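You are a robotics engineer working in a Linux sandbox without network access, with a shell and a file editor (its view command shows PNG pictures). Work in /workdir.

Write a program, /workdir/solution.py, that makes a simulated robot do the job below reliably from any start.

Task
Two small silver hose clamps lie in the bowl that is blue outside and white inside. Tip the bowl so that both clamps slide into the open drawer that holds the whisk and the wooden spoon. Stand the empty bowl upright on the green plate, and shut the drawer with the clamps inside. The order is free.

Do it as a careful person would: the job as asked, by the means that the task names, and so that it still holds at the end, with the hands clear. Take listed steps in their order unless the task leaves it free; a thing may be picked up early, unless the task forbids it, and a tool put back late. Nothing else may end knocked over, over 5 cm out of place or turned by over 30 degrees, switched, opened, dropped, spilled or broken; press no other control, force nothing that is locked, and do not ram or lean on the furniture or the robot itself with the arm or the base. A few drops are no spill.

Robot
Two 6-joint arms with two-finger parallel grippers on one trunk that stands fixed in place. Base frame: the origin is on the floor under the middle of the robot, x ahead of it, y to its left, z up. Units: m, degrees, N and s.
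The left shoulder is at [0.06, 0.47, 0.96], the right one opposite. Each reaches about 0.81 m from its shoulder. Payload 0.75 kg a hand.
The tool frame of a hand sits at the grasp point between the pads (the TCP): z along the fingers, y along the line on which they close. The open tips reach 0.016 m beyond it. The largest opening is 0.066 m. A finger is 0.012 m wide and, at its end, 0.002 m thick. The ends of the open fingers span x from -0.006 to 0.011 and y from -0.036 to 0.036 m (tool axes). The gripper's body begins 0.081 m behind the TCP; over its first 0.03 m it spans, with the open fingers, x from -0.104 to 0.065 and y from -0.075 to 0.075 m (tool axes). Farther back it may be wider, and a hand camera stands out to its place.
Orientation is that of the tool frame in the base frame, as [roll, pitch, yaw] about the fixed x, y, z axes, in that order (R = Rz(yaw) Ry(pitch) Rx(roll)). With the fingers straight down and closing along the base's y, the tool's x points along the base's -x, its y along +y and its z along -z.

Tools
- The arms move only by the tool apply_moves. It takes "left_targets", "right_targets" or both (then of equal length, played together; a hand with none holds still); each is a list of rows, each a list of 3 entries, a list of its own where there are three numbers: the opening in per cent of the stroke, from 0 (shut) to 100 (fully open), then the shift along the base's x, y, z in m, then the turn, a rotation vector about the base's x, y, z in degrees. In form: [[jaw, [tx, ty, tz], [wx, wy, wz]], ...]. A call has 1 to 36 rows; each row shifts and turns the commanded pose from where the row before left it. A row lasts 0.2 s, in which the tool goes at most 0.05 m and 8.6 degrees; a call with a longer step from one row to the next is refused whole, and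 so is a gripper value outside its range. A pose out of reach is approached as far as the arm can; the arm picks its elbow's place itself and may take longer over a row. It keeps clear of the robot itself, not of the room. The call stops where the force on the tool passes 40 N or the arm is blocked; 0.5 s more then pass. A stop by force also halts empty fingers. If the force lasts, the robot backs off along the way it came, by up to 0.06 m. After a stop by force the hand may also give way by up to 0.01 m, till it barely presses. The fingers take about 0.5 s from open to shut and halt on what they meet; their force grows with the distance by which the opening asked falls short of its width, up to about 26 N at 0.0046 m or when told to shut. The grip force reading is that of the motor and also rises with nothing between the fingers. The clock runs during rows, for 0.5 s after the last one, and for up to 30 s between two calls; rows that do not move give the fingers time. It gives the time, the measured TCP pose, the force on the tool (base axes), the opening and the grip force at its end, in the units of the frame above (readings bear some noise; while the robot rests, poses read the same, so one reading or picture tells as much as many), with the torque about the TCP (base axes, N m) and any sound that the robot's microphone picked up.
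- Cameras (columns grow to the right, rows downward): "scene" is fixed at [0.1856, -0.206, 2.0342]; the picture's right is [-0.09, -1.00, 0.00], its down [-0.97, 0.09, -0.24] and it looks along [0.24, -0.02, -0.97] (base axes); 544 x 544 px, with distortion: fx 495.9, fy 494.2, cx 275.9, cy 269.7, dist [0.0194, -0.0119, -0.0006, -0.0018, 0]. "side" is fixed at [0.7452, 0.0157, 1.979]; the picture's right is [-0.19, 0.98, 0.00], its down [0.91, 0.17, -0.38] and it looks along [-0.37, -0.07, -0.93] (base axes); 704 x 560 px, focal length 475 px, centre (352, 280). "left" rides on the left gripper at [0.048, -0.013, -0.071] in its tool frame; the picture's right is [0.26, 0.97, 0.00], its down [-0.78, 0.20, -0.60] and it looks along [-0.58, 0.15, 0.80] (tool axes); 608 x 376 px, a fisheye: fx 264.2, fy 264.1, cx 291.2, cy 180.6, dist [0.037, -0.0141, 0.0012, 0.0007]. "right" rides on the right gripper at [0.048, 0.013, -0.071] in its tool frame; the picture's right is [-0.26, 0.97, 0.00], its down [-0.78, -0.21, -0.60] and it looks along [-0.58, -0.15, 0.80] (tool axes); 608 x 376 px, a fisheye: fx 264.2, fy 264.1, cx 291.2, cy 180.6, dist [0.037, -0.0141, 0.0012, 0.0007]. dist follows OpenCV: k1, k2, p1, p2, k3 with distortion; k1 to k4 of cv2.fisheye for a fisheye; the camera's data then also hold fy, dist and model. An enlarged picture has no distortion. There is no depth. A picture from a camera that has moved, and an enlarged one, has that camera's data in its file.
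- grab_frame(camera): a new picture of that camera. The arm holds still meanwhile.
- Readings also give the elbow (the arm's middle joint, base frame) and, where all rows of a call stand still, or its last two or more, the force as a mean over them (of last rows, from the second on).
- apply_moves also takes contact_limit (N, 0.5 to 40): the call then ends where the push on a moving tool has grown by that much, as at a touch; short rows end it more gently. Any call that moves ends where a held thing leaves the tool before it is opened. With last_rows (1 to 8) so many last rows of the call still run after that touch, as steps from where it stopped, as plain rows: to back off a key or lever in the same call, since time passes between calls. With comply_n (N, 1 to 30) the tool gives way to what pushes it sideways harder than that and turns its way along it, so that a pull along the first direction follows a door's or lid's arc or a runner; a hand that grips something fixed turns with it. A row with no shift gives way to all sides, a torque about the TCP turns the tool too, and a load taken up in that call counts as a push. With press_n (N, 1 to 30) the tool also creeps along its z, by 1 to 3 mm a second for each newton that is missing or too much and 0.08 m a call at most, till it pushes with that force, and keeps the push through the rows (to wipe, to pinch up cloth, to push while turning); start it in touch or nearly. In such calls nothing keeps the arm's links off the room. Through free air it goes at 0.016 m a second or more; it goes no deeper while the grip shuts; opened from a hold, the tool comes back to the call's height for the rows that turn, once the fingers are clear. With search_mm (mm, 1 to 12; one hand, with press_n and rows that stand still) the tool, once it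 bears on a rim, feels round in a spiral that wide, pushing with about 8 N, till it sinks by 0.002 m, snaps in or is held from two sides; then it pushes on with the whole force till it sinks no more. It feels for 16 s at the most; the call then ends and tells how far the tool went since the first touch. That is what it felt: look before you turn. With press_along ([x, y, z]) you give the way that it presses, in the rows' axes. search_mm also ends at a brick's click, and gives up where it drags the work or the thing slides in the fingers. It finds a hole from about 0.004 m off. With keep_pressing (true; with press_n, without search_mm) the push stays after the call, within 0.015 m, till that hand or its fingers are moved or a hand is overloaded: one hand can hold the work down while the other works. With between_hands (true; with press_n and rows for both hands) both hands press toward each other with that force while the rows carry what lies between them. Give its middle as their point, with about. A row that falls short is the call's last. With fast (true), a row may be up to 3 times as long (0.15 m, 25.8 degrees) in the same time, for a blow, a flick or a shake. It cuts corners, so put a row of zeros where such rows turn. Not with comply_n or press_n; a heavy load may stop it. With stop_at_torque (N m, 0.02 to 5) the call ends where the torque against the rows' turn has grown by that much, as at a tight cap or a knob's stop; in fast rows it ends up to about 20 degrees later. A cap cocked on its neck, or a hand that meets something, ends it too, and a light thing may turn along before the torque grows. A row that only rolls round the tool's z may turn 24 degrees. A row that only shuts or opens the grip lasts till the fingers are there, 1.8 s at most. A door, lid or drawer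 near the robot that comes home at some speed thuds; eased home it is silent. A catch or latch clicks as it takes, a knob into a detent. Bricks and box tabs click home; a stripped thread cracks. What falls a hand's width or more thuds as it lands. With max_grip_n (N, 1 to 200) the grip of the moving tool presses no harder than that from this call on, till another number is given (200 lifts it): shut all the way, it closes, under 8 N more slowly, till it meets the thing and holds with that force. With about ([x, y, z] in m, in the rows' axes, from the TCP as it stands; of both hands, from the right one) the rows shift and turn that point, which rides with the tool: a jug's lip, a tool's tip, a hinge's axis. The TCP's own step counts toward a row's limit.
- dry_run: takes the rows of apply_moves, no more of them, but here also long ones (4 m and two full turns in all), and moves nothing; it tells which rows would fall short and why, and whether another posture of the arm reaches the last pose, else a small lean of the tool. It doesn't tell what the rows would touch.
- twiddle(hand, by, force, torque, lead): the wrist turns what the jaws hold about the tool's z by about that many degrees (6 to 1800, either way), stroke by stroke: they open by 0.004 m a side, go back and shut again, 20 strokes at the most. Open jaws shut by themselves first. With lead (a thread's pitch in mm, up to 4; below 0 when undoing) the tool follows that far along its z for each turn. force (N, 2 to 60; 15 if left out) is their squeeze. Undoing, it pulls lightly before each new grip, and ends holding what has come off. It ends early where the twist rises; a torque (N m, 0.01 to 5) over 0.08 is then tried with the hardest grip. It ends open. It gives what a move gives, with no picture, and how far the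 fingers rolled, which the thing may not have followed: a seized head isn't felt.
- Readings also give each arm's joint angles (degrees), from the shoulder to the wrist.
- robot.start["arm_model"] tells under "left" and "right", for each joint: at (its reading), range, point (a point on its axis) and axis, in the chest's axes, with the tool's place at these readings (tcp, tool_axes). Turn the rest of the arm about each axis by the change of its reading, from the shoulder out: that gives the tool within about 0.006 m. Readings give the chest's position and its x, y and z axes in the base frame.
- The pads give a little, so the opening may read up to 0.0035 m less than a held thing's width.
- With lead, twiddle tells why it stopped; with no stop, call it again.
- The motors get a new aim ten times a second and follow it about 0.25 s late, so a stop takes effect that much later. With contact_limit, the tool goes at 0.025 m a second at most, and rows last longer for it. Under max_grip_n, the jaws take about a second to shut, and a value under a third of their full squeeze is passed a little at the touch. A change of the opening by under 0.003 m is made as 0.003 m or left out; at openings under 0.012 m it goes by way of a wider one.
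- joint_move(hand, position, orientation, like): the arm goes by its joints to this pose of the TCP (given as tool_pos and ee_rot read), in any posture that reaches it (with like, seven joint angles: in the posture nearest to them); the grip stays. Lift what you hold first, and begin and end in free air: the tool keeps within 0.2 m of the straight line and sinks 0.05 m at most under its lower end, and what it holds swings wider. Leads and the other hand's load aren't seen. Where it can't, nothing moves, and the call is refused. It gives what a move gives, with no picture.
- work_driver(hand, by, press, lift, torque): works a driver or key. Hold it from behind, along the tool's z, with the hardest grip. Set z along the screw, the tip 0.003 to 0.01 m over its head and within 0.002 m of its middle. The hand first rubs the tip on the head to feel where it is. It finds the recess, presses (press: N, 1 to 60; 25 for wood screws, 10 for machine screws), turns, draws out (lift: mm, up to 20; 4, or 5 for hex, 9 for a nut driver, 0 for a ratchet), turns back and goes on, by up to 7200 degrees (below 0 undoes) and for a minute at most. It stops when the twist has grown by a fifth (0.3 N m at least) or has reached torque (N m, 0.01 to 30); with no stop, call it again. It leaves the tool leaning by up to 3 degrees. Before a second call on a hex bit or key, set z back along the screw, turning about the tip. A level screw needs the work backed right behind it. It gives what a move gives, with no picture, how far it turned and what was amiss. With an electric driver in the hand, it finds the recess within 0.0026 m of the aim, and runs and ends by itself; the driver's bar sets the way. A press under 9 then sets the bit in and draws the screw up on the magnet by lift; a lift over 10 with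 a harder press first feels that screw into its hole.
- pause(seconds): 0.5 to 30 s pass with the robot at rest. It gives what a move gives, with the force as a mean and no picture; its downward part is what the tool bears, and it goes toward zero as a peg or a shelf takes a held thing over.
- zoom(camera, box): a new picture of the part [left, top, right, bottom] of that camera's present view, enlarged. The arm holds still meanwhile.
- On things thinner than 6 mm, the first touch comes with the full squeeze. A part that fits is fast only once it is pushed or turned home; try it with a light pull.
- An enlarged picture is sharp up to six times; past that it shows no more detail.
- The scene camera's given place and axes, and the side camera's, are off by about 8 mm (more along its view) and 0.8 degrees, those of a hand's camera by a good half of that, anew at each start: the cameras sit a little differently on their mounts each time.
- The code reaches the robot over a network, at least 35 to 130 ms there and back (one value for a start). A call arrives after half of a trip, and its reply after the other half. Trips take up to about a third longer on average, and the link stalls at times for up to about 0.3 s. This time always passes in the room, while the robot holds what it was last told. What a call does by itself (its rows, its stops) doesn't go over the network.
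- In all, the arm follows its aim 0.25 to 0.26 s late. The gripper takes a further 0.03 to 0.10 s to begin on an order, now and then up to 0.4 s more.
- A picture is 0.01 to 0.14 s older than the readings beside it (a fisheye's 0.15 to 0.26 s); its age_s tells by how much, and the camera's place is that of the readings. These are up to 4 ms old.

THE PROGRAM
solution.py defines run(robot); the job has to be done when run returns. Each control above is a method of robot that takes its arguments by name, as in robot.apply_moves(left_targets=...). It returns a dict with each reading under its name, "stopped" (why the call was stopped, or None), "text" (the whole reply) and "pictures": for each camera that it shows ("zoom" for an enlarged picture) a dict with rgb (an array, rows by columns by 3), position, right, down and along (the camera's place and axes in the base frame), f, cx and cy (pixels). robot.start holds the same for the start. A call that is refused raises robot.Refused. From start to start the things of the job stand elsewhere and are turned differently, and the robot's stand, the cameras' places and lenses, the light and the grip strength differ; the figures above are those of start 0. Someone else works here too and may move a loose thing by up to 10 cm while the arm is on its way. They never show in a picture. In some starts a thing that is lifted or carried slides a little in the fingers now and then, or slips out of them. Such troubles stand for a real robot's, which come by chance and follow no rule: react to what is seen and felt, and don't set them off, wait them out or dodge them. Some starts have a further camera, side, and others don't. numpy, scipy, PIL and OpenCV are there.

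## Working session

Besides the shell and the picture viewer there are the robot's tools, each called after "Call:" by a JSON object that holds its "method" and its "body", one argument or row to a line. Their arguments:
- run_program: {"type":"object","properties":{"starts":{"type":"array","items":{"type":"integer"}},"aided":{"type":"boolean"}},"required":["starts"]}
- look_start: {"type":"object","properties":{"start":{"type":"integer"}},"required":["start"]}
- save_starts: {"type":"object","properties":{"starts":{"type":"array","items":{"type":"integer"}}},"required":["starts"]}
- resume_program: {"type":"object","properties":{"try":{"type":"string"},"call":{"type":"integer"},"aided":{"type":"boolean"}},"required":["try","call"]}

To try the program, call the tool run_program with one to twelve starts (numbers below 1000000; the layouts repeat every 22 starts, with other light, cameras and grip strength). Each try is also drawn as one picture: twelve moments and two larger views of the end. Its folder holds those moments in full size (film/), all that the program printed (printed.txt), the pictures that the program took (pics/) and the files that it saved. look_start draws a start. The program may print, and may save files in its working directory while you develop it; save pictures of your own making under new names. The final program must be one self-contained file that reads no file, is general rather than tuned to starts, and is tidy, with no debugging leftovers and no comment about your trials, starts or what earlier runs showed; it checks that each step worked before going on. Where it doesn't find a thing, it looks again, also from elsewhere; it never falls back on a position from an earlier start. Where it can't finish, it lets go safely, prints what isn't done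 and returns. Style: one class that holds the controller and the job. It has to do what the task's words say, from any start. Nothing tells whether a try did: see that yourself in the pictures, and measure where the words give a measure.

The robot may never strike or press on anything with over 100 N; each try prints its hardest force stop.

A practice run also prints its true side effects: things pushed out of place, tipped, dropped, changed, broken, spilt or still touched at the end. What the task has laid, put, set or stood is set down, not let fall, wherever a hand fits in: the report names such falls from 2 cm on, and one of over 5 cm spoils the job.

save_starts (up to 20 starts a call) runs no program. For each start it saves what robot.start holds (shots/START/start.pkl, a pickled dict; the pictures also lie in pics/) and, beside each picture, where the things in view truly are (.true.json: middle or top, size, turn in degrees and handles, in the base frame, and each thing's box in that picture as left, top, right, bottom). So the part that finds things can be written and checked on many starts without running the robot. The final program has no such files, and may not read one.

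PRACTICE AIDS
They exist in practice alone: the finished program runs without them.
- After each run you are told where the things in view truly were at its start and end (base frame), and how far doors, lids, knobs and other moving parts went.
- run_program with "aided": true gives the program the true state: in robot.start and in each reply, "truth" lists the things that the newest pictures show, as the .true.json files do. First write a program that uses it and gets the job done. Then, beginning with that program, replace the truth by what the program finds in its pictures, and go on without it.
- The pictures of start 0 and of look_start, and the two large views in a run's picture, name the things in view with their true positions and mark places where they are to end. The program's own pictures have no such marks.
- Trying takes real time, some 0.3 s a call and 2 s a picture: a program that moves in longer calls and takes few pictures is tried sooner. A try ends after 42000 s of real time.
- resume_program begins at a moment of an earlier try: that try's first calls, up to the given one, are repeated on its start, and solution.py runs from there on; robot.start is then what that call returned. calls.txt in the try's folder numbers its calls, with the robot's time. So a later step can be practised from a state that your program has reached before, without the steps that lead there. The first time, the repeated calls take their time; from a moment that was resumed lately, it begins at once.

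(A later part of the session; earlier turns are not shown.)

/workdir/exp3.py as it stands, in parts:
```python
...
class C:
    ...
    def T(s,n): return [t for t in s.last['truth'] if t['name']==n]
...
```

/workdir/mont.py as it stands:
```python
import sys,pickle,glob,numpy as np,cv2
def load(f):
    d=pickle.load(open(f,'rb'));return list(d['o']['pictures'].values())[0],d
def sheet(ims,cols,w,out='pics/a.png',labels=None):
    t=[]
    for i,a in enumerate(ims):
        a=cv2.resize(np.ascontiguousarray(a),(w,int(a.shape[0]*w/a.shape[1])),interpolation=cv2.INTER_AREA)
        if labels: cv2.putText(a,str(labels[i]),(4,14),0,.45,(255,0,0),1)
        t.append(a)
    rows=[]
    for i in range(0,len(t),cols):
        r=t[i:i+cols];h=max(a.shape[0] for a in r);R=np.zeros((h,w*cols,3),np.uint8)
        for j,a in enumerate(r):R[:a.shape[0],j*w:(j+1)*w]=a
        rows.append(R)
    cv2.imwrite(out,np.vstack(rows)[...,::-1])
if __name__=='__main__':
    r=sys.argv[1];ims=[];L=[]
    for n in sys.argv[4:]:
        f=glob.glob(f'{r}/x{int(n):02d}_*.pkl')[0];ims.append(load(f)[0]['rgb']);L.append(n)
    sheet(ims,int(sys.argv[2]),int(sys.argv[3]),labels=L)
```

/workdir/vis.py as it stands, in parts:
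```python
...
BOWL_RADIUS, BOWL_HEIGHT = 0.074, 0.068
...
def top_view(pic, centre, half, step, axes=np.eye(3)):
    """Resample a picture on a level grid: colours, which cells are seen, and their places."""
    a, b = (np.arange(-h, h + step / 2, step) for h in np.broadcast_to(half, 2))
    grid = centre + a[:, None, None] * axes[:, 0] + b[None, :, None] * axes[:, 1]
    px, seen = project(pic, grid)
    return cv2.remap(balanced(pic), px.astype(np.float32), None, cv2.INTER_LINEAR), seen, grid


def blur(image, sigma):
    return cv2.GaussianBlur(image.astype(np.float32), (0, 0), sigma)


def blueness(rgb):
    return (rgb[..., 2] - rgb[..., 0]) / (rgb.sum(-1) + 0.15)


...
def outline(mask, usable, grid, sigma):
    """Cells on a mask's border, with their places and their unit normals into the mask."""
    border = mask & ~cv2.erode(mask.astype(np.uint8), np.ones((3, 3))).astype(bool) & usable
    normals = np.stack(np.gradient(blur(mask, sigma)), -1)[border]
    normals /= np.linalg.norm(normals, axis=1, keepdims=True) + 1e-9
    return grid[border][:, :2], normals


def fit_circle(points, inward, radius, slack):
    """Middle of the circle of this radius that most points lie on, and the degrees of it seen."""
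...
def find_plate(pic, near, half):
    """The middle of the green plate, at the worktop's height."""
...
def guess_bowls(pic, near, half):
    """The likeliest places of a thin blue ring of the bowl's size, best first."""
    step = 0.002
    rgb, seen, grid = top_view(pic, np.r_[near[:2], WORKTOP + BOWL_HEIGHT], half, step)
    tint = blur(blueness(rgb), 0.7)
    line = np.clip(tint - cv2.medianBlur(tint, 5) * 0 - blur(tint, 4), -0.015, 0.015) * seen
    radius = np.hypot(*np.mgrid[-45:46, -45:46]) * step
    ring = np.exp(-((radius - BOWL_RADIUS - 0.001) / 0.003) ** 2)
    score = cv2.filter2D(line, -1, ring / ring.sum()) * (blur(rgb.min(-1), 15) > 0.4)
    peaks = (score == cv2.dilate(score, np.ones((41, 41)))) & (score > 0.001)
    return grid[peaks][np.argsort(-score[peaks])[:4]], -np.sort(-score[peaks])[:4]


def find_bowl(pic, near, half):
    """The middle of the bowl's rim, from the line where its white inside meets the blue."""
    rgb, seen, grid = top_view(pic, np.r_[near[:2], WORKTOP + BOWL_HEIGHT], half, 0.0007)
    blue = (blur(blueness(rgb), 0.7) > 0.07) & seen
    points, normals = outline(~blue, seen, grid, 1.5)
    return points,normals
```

View /workdir/pics/a.png

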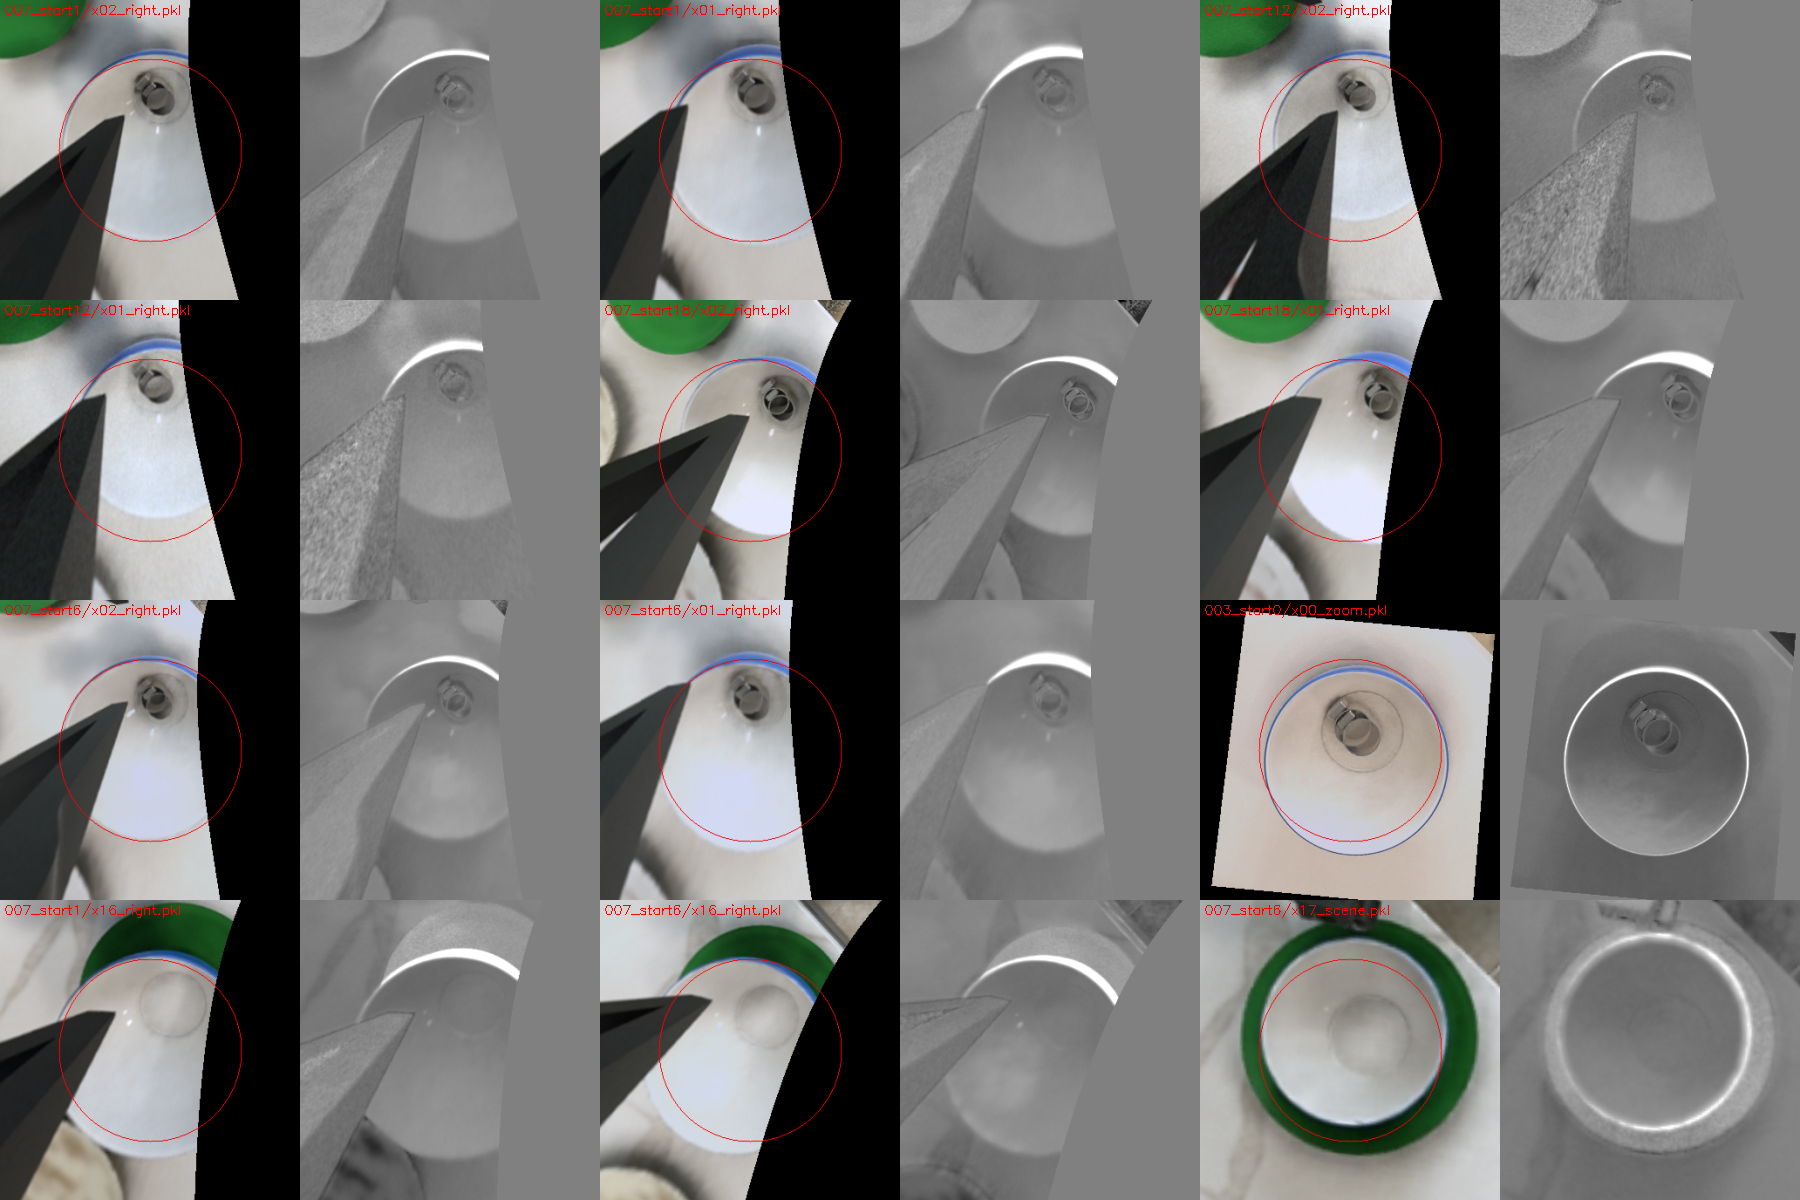

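```bash
cd /workdir && python3 - <<'E'
s=open('vis.py').read()
s=s[:s.index('def find_bowl')]+'''def find_bowl(pic, near, half, least=50):
    """The middle of the bowl's rim, from the line where its white inside meets the blue."""
    rgb, seen, grid = top_view(pic, near, half, 0.0007)
    tint = cv2.morphologyEx(blur(blueness(rgb), 1), cv2.MORPH_TOPHAT, np.ones((31, 31)))
    usable = (blur(seen, 3) > 0.99) & (cv2.dilate(rgb.min(-1), np.ones((7, 7))) > 0.4)
    points, normals = outline(tint < 0.05, usable, grid, 1.2)
    centre, arc = fit_circle(points, normals, BOWL_RADIUS, 0.0015)
    return (np.r_[centre, near[2]], arc) if arc >= least else None
'''
s=s.replace(" - cv2.medianBlur(tint, 5) * 0","")
open('vis.py','w').write(s)
E
cat > t3.py <<'E'
from vis import *;from mont import *;import glob,time
from scipy.spatial.transform import Rotation as Rot
np.set_printoptions(precision=1,suppress=True,linewidth=170)
def TT(d,n): return [np.array(t['centre']) for t in d['last'].get('truth',[]) if t['name']==n]
for r in sorted(glob.glob('runs/007_*'))+sorted(glob.glob('runs/008_*')):
  out=r[5:].ljust(12)
  for n in ([1,2,3,4,16] if '007' in r else [0,1,2]):
    p,d=load(glob.glob(r+f'/x{n:02d}_right.pkl')[0]);B=TT(d,'cereal bowl')[0];B[2]+=.034
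    t=time.time();f=find_bowl(p,B+[.03,.03,0],.2)
    out+=f' | {n}: '+(f'{(f[0]-B)[:2]*1000} {f[1]}' if f else 'none')
  print(out)
print(time.time()-t)
p,d=load('runs/003_start0/x00_zoom.pkl');B=TT(d,'cereal bowl')[0];B[2]+=.034;print(p['rgb'].shape,find_bowl(p,B,.12),B)
for r in sorted(glob.glob('runs/007_*')):
  out=r[5:].ljust(12)
  for n in [12,13,14,16,17]:
    p,d=load(glob.glob(r+f'/x{n:02d}_*.pkl')[0]);B=TT(d,'cereal bowl')[0];P=min(TT(d,'side plate'),key=lambda x:np.linalg.norm(x-B))
    f=find_plate(p,P+[.03,.03,0],.25)
    out+=f' | {n}: '+(f'{(f[0]-P)[:2]*1000} {f[1]}' if f else 'none')
    if n==12:
        L=d['last'];R=Rot.from_euler('xyz',L['right_ee_rot'],degrees=True).as_matrix();al=np.radians(23)
        z=np.array([np.sin(al),0,-np.cos(al)]);y=np.array([np.cos(al),0,np.sin(al)]);gR=np.c_[np.cross(y,z),y,z]
        b=np.array(L['right_tool_pos'])+R@gR.T@(np.array([0,0,-.034])-[-.071,0,-.012]);out+=f' bowl by hand {(b-B)*1000}'
  print(out)
E
python3 t3.py
```

```text
007_start1   | 1: [-0.1  9. ] 80 | 2: [-1.5  4.9] 80 | 3: [-2.8  3.7] 70 | 4: [-2.   2.3] 60 | 16: [-2.3  4.5] 100
007_start12  | 1: [-6.  12.8] 70 | 2: [-1.4 10.8] 80 | 3: [-0.6 12. ] 70 | 4: [-1.4 10.9] 50 | 16: [-1.9 12.1] 90
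007_start18  | 1: [ 5.  10.5] 80 | 2: [4.4 4.7] 80 | 3: [ 2.9 -4.1] 70 | 4: [-1.1 -0.2] 60 | 16: [ 6.4 10.3] 100
007_start6   | 1: [ 6.  -4.8] 70 | 2: [ 4.2 -4.8] 70 | 3: [ 1.7 -4. ] 70 | 4: [ 2.1 -5. ] 50 | 16: [ 2.  -6.8] 100
007_start7   | 1: [-3.1  7.1] 70 | 2: [0.7 5.9] 70 | 3: [-1.3  7.8] 70 | 4: [-0.7  6.1] 50 | 16: [-2.1  3. ] 90
007_start9   | 1: [-9.5  7.8] 70 | 2: [-4.   7.9] 80 | 3: [-2.9  9.2] 60 | 4: [-4.1  8.3] 50 | 16: [-6.7 11.5] 100
008_start12  | 0: [-5.6 13.2] 80 | 1: [-0.4 12. ] 80 | 2: none
008_start2   | 0: [-6.5  8. ] 90 | 1: [-5.1 14.9] 80 | 2: none
008_start3   | 0: [ 8.3 -4.5] 100 | 1: [ 6.5 -3.5] 90 | 2: [  4.3 -11. ] 70
008_start9   | 0: [-8.3  6.6] 80 | 1: [-3.5  9.1] 80 | 2: none
0.06123924255371094
(544, 544, 3) (array([ 0.7, -0.3,  1. ]), np.int64(150)) [ 0.7 -0.3  1. ]
007_start1   | 12: [-7.1  2.9] 70 bowl by hand [-3.6  1.6 -5.3] | 13: [26.  -5.4] 180 | 14: none | 16: [-6.8  4.4] 120 | 17: [26.3 -5. ] 240
007_start12  | 12: none bowl by hand [-4.5  2.6  2.9] | 13: [-18.8  -6.7] 200 | 14: none | 16: [-2.9  8.8] 110 | 17: [-17.2  -6.1] 250
007_start18  | 12: none bowl by hand [ -4.2  -1.3 -10.6] | 13: [ 14.3 -14.7] 130 | 14: none | 16: [ 7.9 18.6] 100 | 17: [ 14.2 -14.7] 220
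007_start6   | 12: [ 4.5 -7.9] 60 bowl by hand [-0.9 -6.8 -1.5] | 13: [-15.1   3.6] 240 | 14: [ 4.1 -6.3] 60 | 16: [ 4.1 -5.2] 100 | 17: [-15.    4.4] 330
007_start7   | 12: [-0.6 -4.2] 70 bowl by hand [-1.1  2.2 -3.2] | 13: [ -2.3 -10.1] 230 | 14: none | 16: [-3.2  0.6] 100 | 17: [ -2.4 -10.1] 250
007_start9   | 12: [-7.   2.8] 60 bowl by hand [-3.7  3.6  0.6] | 13: [ 23.  -18.6] 200 | 14: none | 16: [-8.2 10. ] 110 | 17: [ 23.4 -18.3] 230
```

```bash
cd /workdir && cut -c1-330 runs/007_start9/printed.txt | head -50; cat runs/008_start9/printed.txt | cut -c1-1500
```

```text
aside 4.6 [ 0.22 -0.66  1.15] err [ 0.003 -0.003 -0.002] [ 1.4  0.5 -0.2] None [-50 -17  91   0 108 -50] [8.8, -9.5, 10.7] 0.0661 0.1 []
     [(0.693, -0.339, 0.948, 0), (0.691, -0.342, 0.928, 0), (0.683, -0.349, 0.928, 0), (0.556, -0.092, 0.727, 0.38)]
look 10.9 [ 0.555 -0.368  1.07 ] err [-0.005 -0.004 -0.003] [-0.9  0.9 -0.3] None [12 13 74 -1 71 90] [-18.3, -4.4, -6.8] 0.0661 0.2 []
     [(0.693, -0.339, 0.948, 0), (0.691, -0.342, 0.928, 0), (0.683, -0.349, 0.928, 0), (0.556, -0.092, 0.727, 0.38)]
pre 12.2 [ 0.604 -0.357  1.025] err [-0.007 -0.003 -0.005] [-0.8  1.2 -0.3] None [12 24 68 -1 67 90] [-21.5, -5.3, -6.7] 0.0661 0.0 []
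     [(0.693, -0.339, 0.948, 0), (0.691, -0.342, 0.928, 0), (0.683, -0.349, 0.928, 0), (0.556, -0.092, 0.727, 0.38)]
down 13.8 [ 0.623 -0.353  0.97 ] err [-0.004 -0.001 -0.   ] [-0.5  0.2 -0.3] None [12 29 69 -1 60 91] [5.1, 0.1, 6.6] 0.0661 0.1 []
     [(0.693, -0.339, 0.948, 0), (0.691, -0.342, 0.928, 0), (0.683, -0.349, 0.928, 0), (0.556, -0.092, 0.727, 0.38)]
settle 14.6 [ 0.627 -0.352  0.97 ] err [-0.007 -0.    -0.005] [-0.9  0.7 -0.8] None [12 30 69  0 60 91] [-22.8, -4.6, -4.5] 0.0661 0.1 []
     [(0.693, -0.339, 0.948, 0), (0.691, -0.342, 0.928, 0), (0.683, -0.349, 0.928, 0), (0.556, -0.092, 0.727, 0.38)]
shut 15.9 [ 0.627 -0.352  0.97 ] err [-0.007 -0.    -0.006] [-0.9  0.9 -0.3] None [12 30 68  0 60 90] [-24.6, -5.0, -0.2] 0.0112 33.2 []
     [(0.692, -0.339, 0.949, 1), (0.69, -0.341, 0.929, 1), (0.682, -0.349, 0.929, 1), (0.556, -0.092, 0.727, 0.38)]
lift 17.8 [ 0.623 -0.353  1.03 ] err [-0.003 -0.001 -0.022] [-1.   2.1 -0.7] None [12 30 59 -1 70 91] [-18.2, -4.6, -9.6] 0.0202 1.5 []
     [(0.675, -0.344, 0.96, 26), (0.675, -0.346, 0.937, 26), (0.668, -0.353, 0.941, 26), (0.556, -0.092, 0.727, 0.38)]
swing 29.3 [ 0.546 -0.16   0.974] err [-0.002 -0.004 -0.004] [ 0.2  1.9 -0.2] None [ 36  29  69 -12  59 -60] [2.8, 0.8, 3.9] 0.0101 33.4 []
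     [(0.507, -0.16, 0.902, 44), (0.508, -0.156, 0.877, 44), (0.513, -0.148, 0.883, 44), (0.556, -0.092, 0.727, 0.38)]
t80 31.2 [ 0.602 -0.084  0.957] err [-0.003 -0.004 -0.011] [-0.4  2.3 -0.1] None [ 43  39  70 -54  34 -21] [0.1, 1.0, 2.9] 0.0039 33.1 []
     [(0.6, -0.075, 0.87, 73), (0.608, -0.068, 0.848, 90), (0.606, -0.058, 0.851, 90), (0.556, -0.092, 0.727, 0.38)]
t90 32.7 [ 0.586 -0.08   0.961] err [-0.003 -0.001 -0.035] [-1.7  3.6  0.4] None [ 46  39  79 -83  32   9] [14.9, 13.8, -8.6] 0.0039 33.0 []
     [(0.593, -0.069, 0.849, 80), (0.564, -0.078, 0.797, 168), (0.56, -0.068, 0.797, 168), (0.556, -0.092, 0.727, 0.38)]
t100 34.1 [ 0.561 -0.084  0.961] err [-0.001 -0.002 -0.039] [-2.5  4.1  0.7] None [  48   37   90 -110   39   36] [16.4, 16.0, -12.7] 0.0039 32.8 []
     [(0.579, -0.076, 0.844, 89), (0.558, -0.084, 0.789, 160), (0.554, -0.074, 0.788, 160), (0.556, -0.092, 0.727, 0.38)]
t110 35.5 [ 0.536 -0.089  0.978] err [ 0.001 -0.003 -0.037] [-2.5  3.9  0.6] None [  50   36   97 -123   50   50] [14.3, 14.7, -12.0] 0.0039 33.4 []
     [(0.569, -0.08, 0.869, 98), (0.503, -0.08, 0.713, 20), (0.499, -0.07, 0.712, 20), (0.556, -0.092, 0.727, 0.38)]
back 38.8 [ 0.546 -0.16   1.014] err [-0.002  0.001 -0.04 ] [-1.9  3.9  0.2] None [ 36  31  64 -12  65 -61] [0.4, 0.2, -12.5] 0.0039 32.9 []
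     [(0.509, -0.158, 0.905, 42), (0.503, -0.08, 0.713, 20), (0.499, -0.07, 0.712, 20), (0.556, -0.092, 0.727, 0.38)]
overplate 50.4 [ 0.442 -0.494  1.033] err [ 0.     0.002 -0.014] [-0.2  2.3  0.1] None [ -3  -8 109   0  58  90] [18.3, -0.9, 1.1] 0.0034 33.7 []
     [(0.516, -0.501, 0.994, 5), (0.503, -0.08, 0.713, 20), (0.499, -0.07, 0.712, 20), (0.556, -0.092, 0.727, 0.38), (0.654, -0.845, 0.948, 0)]
low 52.0 [ 0.442 -0.494  0.998] err [-0.002  0.    -0.002] [-0.6  0.8 -0. ] None [ -3  -8 114  -1  52  91] [4.8, -0.5, 4.9] 0.0034 32.4 []
     [(0.515, -0.503, 0.973, 6), (0.503, -0.08, 0.713, 20), (0.499, -0.07, 0.712, 20), (0.556, -0.092, 0.727, 0.38), (0.654, -0.845, 0.948, 0)]
set 53.9 [ 0.442 -0.494  0.978] err [-0.002  0.     0.002] [-0.6 -0.1 -0. ] None [ -3  -7 117  -1  47  91] [2.2, -0.1, 8.8] 0.0034 32.5 []
     [(0.515, -0.503, 0.958, 7), (0.503, -0.08, 0.713, 20), (0.499, -0.07, 0.712, 20), (0.556, -0.092, 0.727, 0.38), (0.654, -0.845, 0.948, 0)]
set 55.4 [ 0.442 -0.494  0.966] err [0.001 0.    0.011] [-0.8 -1.5 -0. ] None [ -3  -7 118  -1  45  91] [2.8, -1.5, 17.3] 0.0034 32.8 []
     [(0.518, -0.504, 0.96, 10), (0.503, -0.08, 0.713, 20), (0.499, -0.07, 0.712, 20), (0.556, -0.092, 0.727, 0.38), (0.654, -0.845, 0.948, 0)]
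open 56.4 [ 0.442 -0.494  0.966] err [-0.     0.001  0.004] [-0.5 -0.5  0.1] None [ -3  -7 118  -1  45  91] [1.3, 1.6, 6.4] 0.0364 0.1 []
     [(0.525, -0.504, 0.954, 0), (0.503, -0.08, 0.713, 20), (0.499, -0.07, 0.712, 20), (0.556, -0.092, 0.727, 0.38), (0.654, -0.845, 0.948, 0)]
up 58.1 [ 0.422 -0.493  1.038] err [-0.002 -0.    -0.013] [-0.4  1.9 -0. ] None [ -3 -12 113  -1  58  90] [0.1, 0.9, -10.3] 0.0364 0.0 []
     [(0.519, -0.503, 0.954, 0), (0.503, -0.08, 0.713, 20), (0.499, -0.07, 0.712, 20), (0.556, -0.092, 0.727, 0.38), (0.654, -0.845, 0.948, 0)]
up 59.6 [ 0.402 -0.492  1.068] err [-0.001 -0.001 -0.011] [-0.5  1.7 -0. ] None [ -3 -17 111  -1  65  90] [1.2, -1.7, -10.2] 0.0661 0.1 []
     [(0.519, -0.503, 0.954, 0), (0.503, -0.08, 0.713, 20), (0.499, -0.07, 0.712, 20), (0.556, -0.092, 0.727, 0.38), (0.654, -0.845, 0.948, 0)]
p0 66.4 [ 0.303 -0.002  1.007] err [-0.002 -0.005 -0.004] [-0.8  1.4 -0.1] None [ 69  24  70 -18  74 -65] [-7.4, -22.1, -7.1] 0.0661 0.2 []
     [(0.519, -0.503, 0.954, 0), (0.503, -0.08, 0.713, 20), (0.499, -0.07, 0.712, 20), (0.556, -0.092, 0.727, 0.38)]
p0 68.2 [ 0.305 -0.     0.887] err [-0.004 -0.002 -0.   ] [-0.7  0.8  0.5] None [ 68  36  70 -15  71 -64] [-1.5, -2.2, 4.0] 0.0661 0.1 []
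     [(0.519, -0.503, 0.954, 0), (0.503, -0.08, 0.713, 20), (0.499, -0.07, 0.712, 20), (0.556, -0.092, 0.727, 0.38)]
p1 69.8 [0.306 0.    0.808] err [-0.004 -0.002  0.002] [-0.5  0.8  0.3] None [ 68  44  71 -14  65 -62] [-0.2, 2.1, 4.6] 0.0 25.0 []
     [(0.519, -0.503, 0.954, 0), (0.503, -0.08, 0.713, 20), (0.499, -0.07, 0.712, 20), (0.556, -0.092, 0.727, 0.38)]
push 71.7 [ 0.352 -0.044  0.807] err [-0.012  0.004 -0.003] [-0.   1.7  0.7] None [ 63  46  70 -16  70 -67] [-12.8, -17.2, 2.2] 0.0 24.5 []
     [(0.519, -0.503, 0.954, 0), (0.518, -0.095, 0.713, 19), (0.514, -0.085, 0.712, 19), (0.571, -0.107, 0.727, 0.359)]
push 74.5 [ 0.467 -0.159  0.803] err [-0.007  0.008 -0.001] [0.7 1.9 0.3] None [ 54  49  74 -46  73 -61] [-1.3, 5.4, 2.7] 0.0 24.6 []
     [(0.519, -0.503, 0.954, 0), (0.637, -0.214, 0.713, 20), (0.634, -0.204, 0.711, 20), (0.69, -0.226, 0.727, 0.1903)]
down 6s g45.9 f0 q[ 1 56 42] t0/1 | shut 8s g9.8 f33 q[-1 61 36] t6/1 | lift 10s g9.0 f33 q[-2 60 34] t3/3 |  11s g8.4 f33 q[ 1 60 35] t3/3 |  13s g8.4 f33 q[ 0 61 37] t2/5 |  14s g8.4 f34 q[-2 62 40] t5/9 |  16s g8.1 f33 q[-4 61 41] t18/20 |  19s g8.1 f33 q[-7 59 39] t41/43 |  20s g8.1 f33 q[-9 58 37] t66/68 |  22s g8.1 f34 q[-9 63 32] t88/92 |  23s g8.1 f33 q[-6 65 32] t101/106 | b 26s g8.1 f33 q[-8 57 36] t69/71 | b 28s g8.1 f33 q[-6 60 40] t29/31 | b 31s g8.4 f33 q[-2 62 40] t6/10 | b 34s g8.4 f33 q[ 0 61 35] t4/5 | b 36s g8.4 f32 q[ 1 60 35] t4/2 | set 38s g8.4 f33 q[ 2 61 34] t6/1 | open 39s g36.4 f0 q[ 3 63 37] t0/1 | 
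```

```bash
cd /workdir && ls runs/007_start9 runs/007_start9/pics | head -70; head -c 1500 runs/007_start9/calls.txt; echo; cat runs/003_start0/pics/*zoom*.json | head -c 1500; cat plan2.py
```

```text
runs/007_start9:
calls.txt
film
film.png
pics
printed.txt
solution.py
x00_scene.pkl
x01_right.pkl
x02_right.pkl
x03_right.pkl
x04_right.pkl
x05_right.pkl
x06_right.pkl
x07_right.pkl
x08_right.pkl
x09_scene.pkl
x10_right.pkl
x11_scene.pkl
x12_right.pkl
x13_scene.pkl
x14_right.pkl
x15_right.pkl
x16_right.pkl
x17_scene.pkl
x18_right.pkl
x19_scene.pkl
x20_right.pkl
x21_right.pkl
x22_right.pkl
x23_scene.pkl
x24_right.pkl
x25_right.pkl
x26_right.pkl
x27_right.pkl
x28_right.pkl
x29_scene.pkl

runs/007_start9/pics:
000_left.json
000_left.png
000_right.json
000_right.png
000_scene.json
000_scene.png
000_side.json
000_side.png
002_scene.json
002_scene.png
005_right.json
005_right.png
007_right.json
007_right.png
010_right.json
010_right.png
012_right.json
012_right.png
015_right.json
015_right.png
019_right.json
019_right.png
022_right.json
022_right.png
026_right.json
026_right.png
027_scene.json
027_scene.png
029_right.json
029_right.png
030_scene.json
1 4.6 s apply_moves
2 4.7 s grab_frame
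3 10.9 s apply_moves
4 11.0 s grab_frame
5 12.2 s apply_moves
6 12.3 s grab_frame
7 13.8 s apply_moves
8 14.6 s apply_moves
9 14.7 s grab_frame
10 15.9 s apply_moves
11 16.0 s grab_frame
12 17.8 s apply_moves
13 17.9 s grab_frame
14 25.7 s apply_moves
15 29.3 s apply_moves
16 29.4 s grab_frame
17 31.2 s apply_moves
18 31.3 s grab_frame
19 32.7 s apply_moves
20 34.1 s apply_moves
21 35.5 s apply_moves
22 35.6 s grab_frame
23 35.7 s grab_frame
24 38.8 s apply_moves
25 38.9 s grab_frame
26 39.0 s grab_frame
27 46.9 s apply_moves
28 50.4 s apply_moves
29 50.5 s grab_frame
30 50.6 s grab_frame
31 52.0 s apply_moves
32 52.1 s grab_frame
33 53.9 s apply_moves
34 55.4 s apply_moves
35 56.4 s apply_moves
36 56.5 s grab_frame
37 58.1 s apply_moves
38 59.6 s apply_moves
39 59.7 s grab_frame
40 59.8 s grab_frame
41 66.4 s apply_moves
42 66.5 s grab_frame
43 66.6 s grab_frame
44 68.2 s apply_moves
45 68.3 s grab_frame
46 69.8 s apply_moves
47 69.8 s grab_frame
48 71.7 s apply_moves
49 74.5 s apply_moves
50 74.5 s grab_frame
51 74.7 s grab_frame
52 76.9 s apply_moves
53 77.0 s grab_frame
54 78.6 s apply_moves
55 80.0 s apply_moves
56 81.2 s apply_moves
57 81.3 s grab_frame
58 82.5 s apply_moves
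59 82.6 s grab_frame
60 84.2 s apply_moves
61 84.3 s grab_frame
62 86.5 s apply_moves
63 86.6 s grab_frame
64 86.7 s grab_frame

{"position": [0.1856, -0.206, 2.0342], "right": [-0.0922, -0.9957, 0.0], "down": [-0.9675, 0.0896, -0.2364], "along": [0.2354, -0.0218, -0.9717], "f": 2995.0, "cx": 144.3, "cy": 857.2, "age_s": 0.028}{"position": [0.4349, -0.3407, 0.9901], "right": [-0.0881, 0.9764, 0.1973], "down": [0.0596, -0.1925, 0.9795], "along": [0.9944, 0.0981, -0.0412], "f": 400.2, "cx": 280.8, "cy": 429.3, "age_s": 0.215}import numpy as np
from scipy.spatial.transform import Rotation as Rot
np.set_printoptions(precision=3,suppress=True,linewidth=170)
Z=np.array([0,0,1.])
def unit(v): v=np.asarray(v,float);return v/np.linalg.norm(v)
def rv(v): return Rot.from_rotvec(v).as_matrix()
def frame(z,y):
    z=unit(z);y=unit(np.array(y,float)-z*(np.dot(y,z)));return np.c_[np.cross(y,z),y,z]
def bowlR(yaw,tilt): return rv([0,0,yaw])@rv([0,tilt,0])
S=np.array([.06,-.47,.96]);L1=.3058;L2=.3
def ik(p,R):
    W=p-.2*R[:,2];d=W-S;D=np.linalg.norm(d);h=unit(d*[1,1,0]);side=np.cross(Z,h)
    el=np.arcsin(d[2]/D)+np.arccos(min(1,(L1**2+D*D-L2**2)/(2*L1*D)))
    E=S+L1*(h*np.cos(el)+Z*np.sin(el));f=unit(W-E);z=R[:,2];a=unit(np.cross(f,z))
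    q4=np.arctan2(np.cross(side,a)@f,side@a);q5=np.arccos(f@z);q6=np.arctan2(np.cross(a,R[:,1])@z,a@R[:,1])
    return D,np.degrees([np.pi/2-el,q4,q5,q6]),E,W
BODY=np.array([[x,y,z] for x in(-.104,-.05,0,.065) for y in(-.075,0,.075) for z in(-.081,-.111) if not(x<-.06 and y)]+[[-.104,y,z] for y in(-.025,.025) for z in(-.081,-.14)])
def boxd(P,lo,hi): return np.linalg.norm(np.maximum(0,np.maximum(lo-P,P-hi)),axis=1)
def clear(p,R,K,f,bowl=None,push=False):
    D,q,E,W=ik(p,R)
    P=np.vstack([p+BODY@R.T,[W,W+.06*R[:,2]],[W+(E-W)*k for k in(.2,.4,.6)]]);r=np.r_[np.zeros(len(BODY)),.05,.05,.04,.035,.035]
    if bowl is not None: P=np.vstack([P,bowl]);r=np.r_[r,np.zeros(len(bowl))]
    O,A=K;Q=(P-O)@A
    B={'top':([0,-9,-.04],[9,9,0]),'cab':([.022,-9,-9],[9,9,0]),'front':([f,-.242,-.25],[f+.02,.242,-.084]),'handle':([f-.042,-.085,-.175],[f,.085,-.157]),'wr':([f,-.213,-.23],[0,-.195,-.105]),'wl':([f,.195,-.23],[0,.213,-.105]),'in':([f,-.2,-.23],[0,.2,-.148])}
    o={k:(boxd(Q,*map(np.array,b))-r).min() for k,b in B.items()}
    o['base']=(boxd(P,np.array([-.2,-.6,.78]),np.array([.2,.6,.835]))-r).min()
    k=min(o,key=o.get);return D,q,o[k],k
u=unit([1,-1,0]);v=unit([1,1,0])
def kitchen(H): return np.array([H[0],H[1],.914])+u*(.562-.169),np.c_[u,v,Z]
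al=np.radians(23);gp=np.array([-.071,0,-.012]);gR=frame([np.sin(al),0,-np.cos(al)],[1,0,0])
hand=lambda b,yaw,t=0:(b+bowlR(yaw,t)@gp,bowlR(yaw,t)@gR)
BW=np.array([[r*np.cos(a),r*np.sin(a),z] for r,z in((.075,0),(.068,-.026),(.052,-.048),(.034,-.068)) for a in np.arange(12)*np.pi/6])
def wrist(h): return h[0]-.2*h[1][:,2]
def pourpath(B,K,f,lu,lv,dl,lz,reach=.53):
    O,A=K;D=O+A@[f+lu,lv,0];a0=np.arctan2(*(B-S)[1::-1]);aD=np.arctan2(*(D-S)[1::-1]);a1=aD+np.radians(180-dl)
    out=[]
    for th in np.arange(50,126,5):
        D[2]=lz(th);t=np.radians(th);c=D-bowlR(a1,t)@[.075,0,0];W=wrist(hand(c,a1,t))-S
        ex=np.linalg.norm(W[:2])-np.sqrt(reach**2-W[2]**2)
        if ex>0:c=c-unit(W*[1,1,0])*ex
        out.append((c,a1,t))
    W0=wrist(hand(B+Z*.055,a0));W1=wrist(hand(*out[0]));sw=[]
    for k in np.linspace(0,1,26)[:-1]:
        yw=a0+(a1-a0)*k;t=out[0][2]*k**3;W=W0+(W1-W0)*[k,k,k**3];sw.append((W-wrist(hand(np.zeros(3),yw,t)),yw,t))
    return sw,out
if __name__=='__main__':
  for off in((0,0),(0,-.0707),(.035,-.035),(0,-.212)):
    H=np.array([.351,.112])+off;K=kitchen(H);f=.022-.38;B=np.array([.658+off[0],-.304+off[1],.982])
    print('==',off)
    for lu,lv,dl in((.21,0,28),(.21,.03,25),(.23,.04,25)):
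        sw,out=pourpath(B,K,f,lu,lv,dl,lambda th:np.interp(th,[50,80,100,125],[.87,.81,.81,.87]))
        res=[clear(*hand(*b),K,f,b[0]+BW@bowlR(*b[1:]).T) for b in sw+out];Q=np.array([r[1] for r in res])
        print(lu,lv,dl,'D',round(max(r[0] for r in res),3),Q.min(0).round(),Q.max(0).round(),'swing',min((round(r[2],3),r[3]) for r in res[:25]),[(int(r[2]*1000),r[3]) for r in res[25::3]])
        if off==(0,0) and dl==28:
            for b in (sw+out)[::3]: print('   ',round(np.degrees(b[2])),(b[0]+bowlR(*b[1:])@[.075,0,0]-K[0])@K[1])
    for v0 in(-.07,-.12):
     for roll in(1,-1):
      res=[]
      for k in np.linspace(0,1,9):
        uu=f-.04+(.022-f+.04)*k;tip=K[0]+K[1]@[uu,v0,-.125]
        pit=np.radians(15+50*k)
        for b in np.radians(np.arange(0,60,2)):
            z=(u*np.sin(pit)-Z*np.cos(pit))*np.cos(b)+v*np.sin(b);R=frame(z,roll*v);p=tip-.016*z
            if ik(p,R)[0]<.52:break
        res.append(clear(p,R,K,max(f,uu))+(round(np.degrees(b)),))
      Q=np.array([r[1] for r in res]);print('push',v0,roll,Q.min(0).round(),Q.max(0).round(),[(int(r[2]*1000),r[3],r[4]) for r in res[::2]])
```

```bash
cd /workdir && cat > t4.py <<'E'
from mont import *
ims=[];L=[]
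for r in sorted(glob.glob('runs/008_*')):
    for n in (1,3,4,5):
        ims.append(load(glob.glob(r+f'/x{n:02d}*')[0])[0]['rgb']);L.append(r[5:]+f' {n}')
sheet(ims,4,470,labels=L)
E
python3 t4.py
```

```text
(no output)
```

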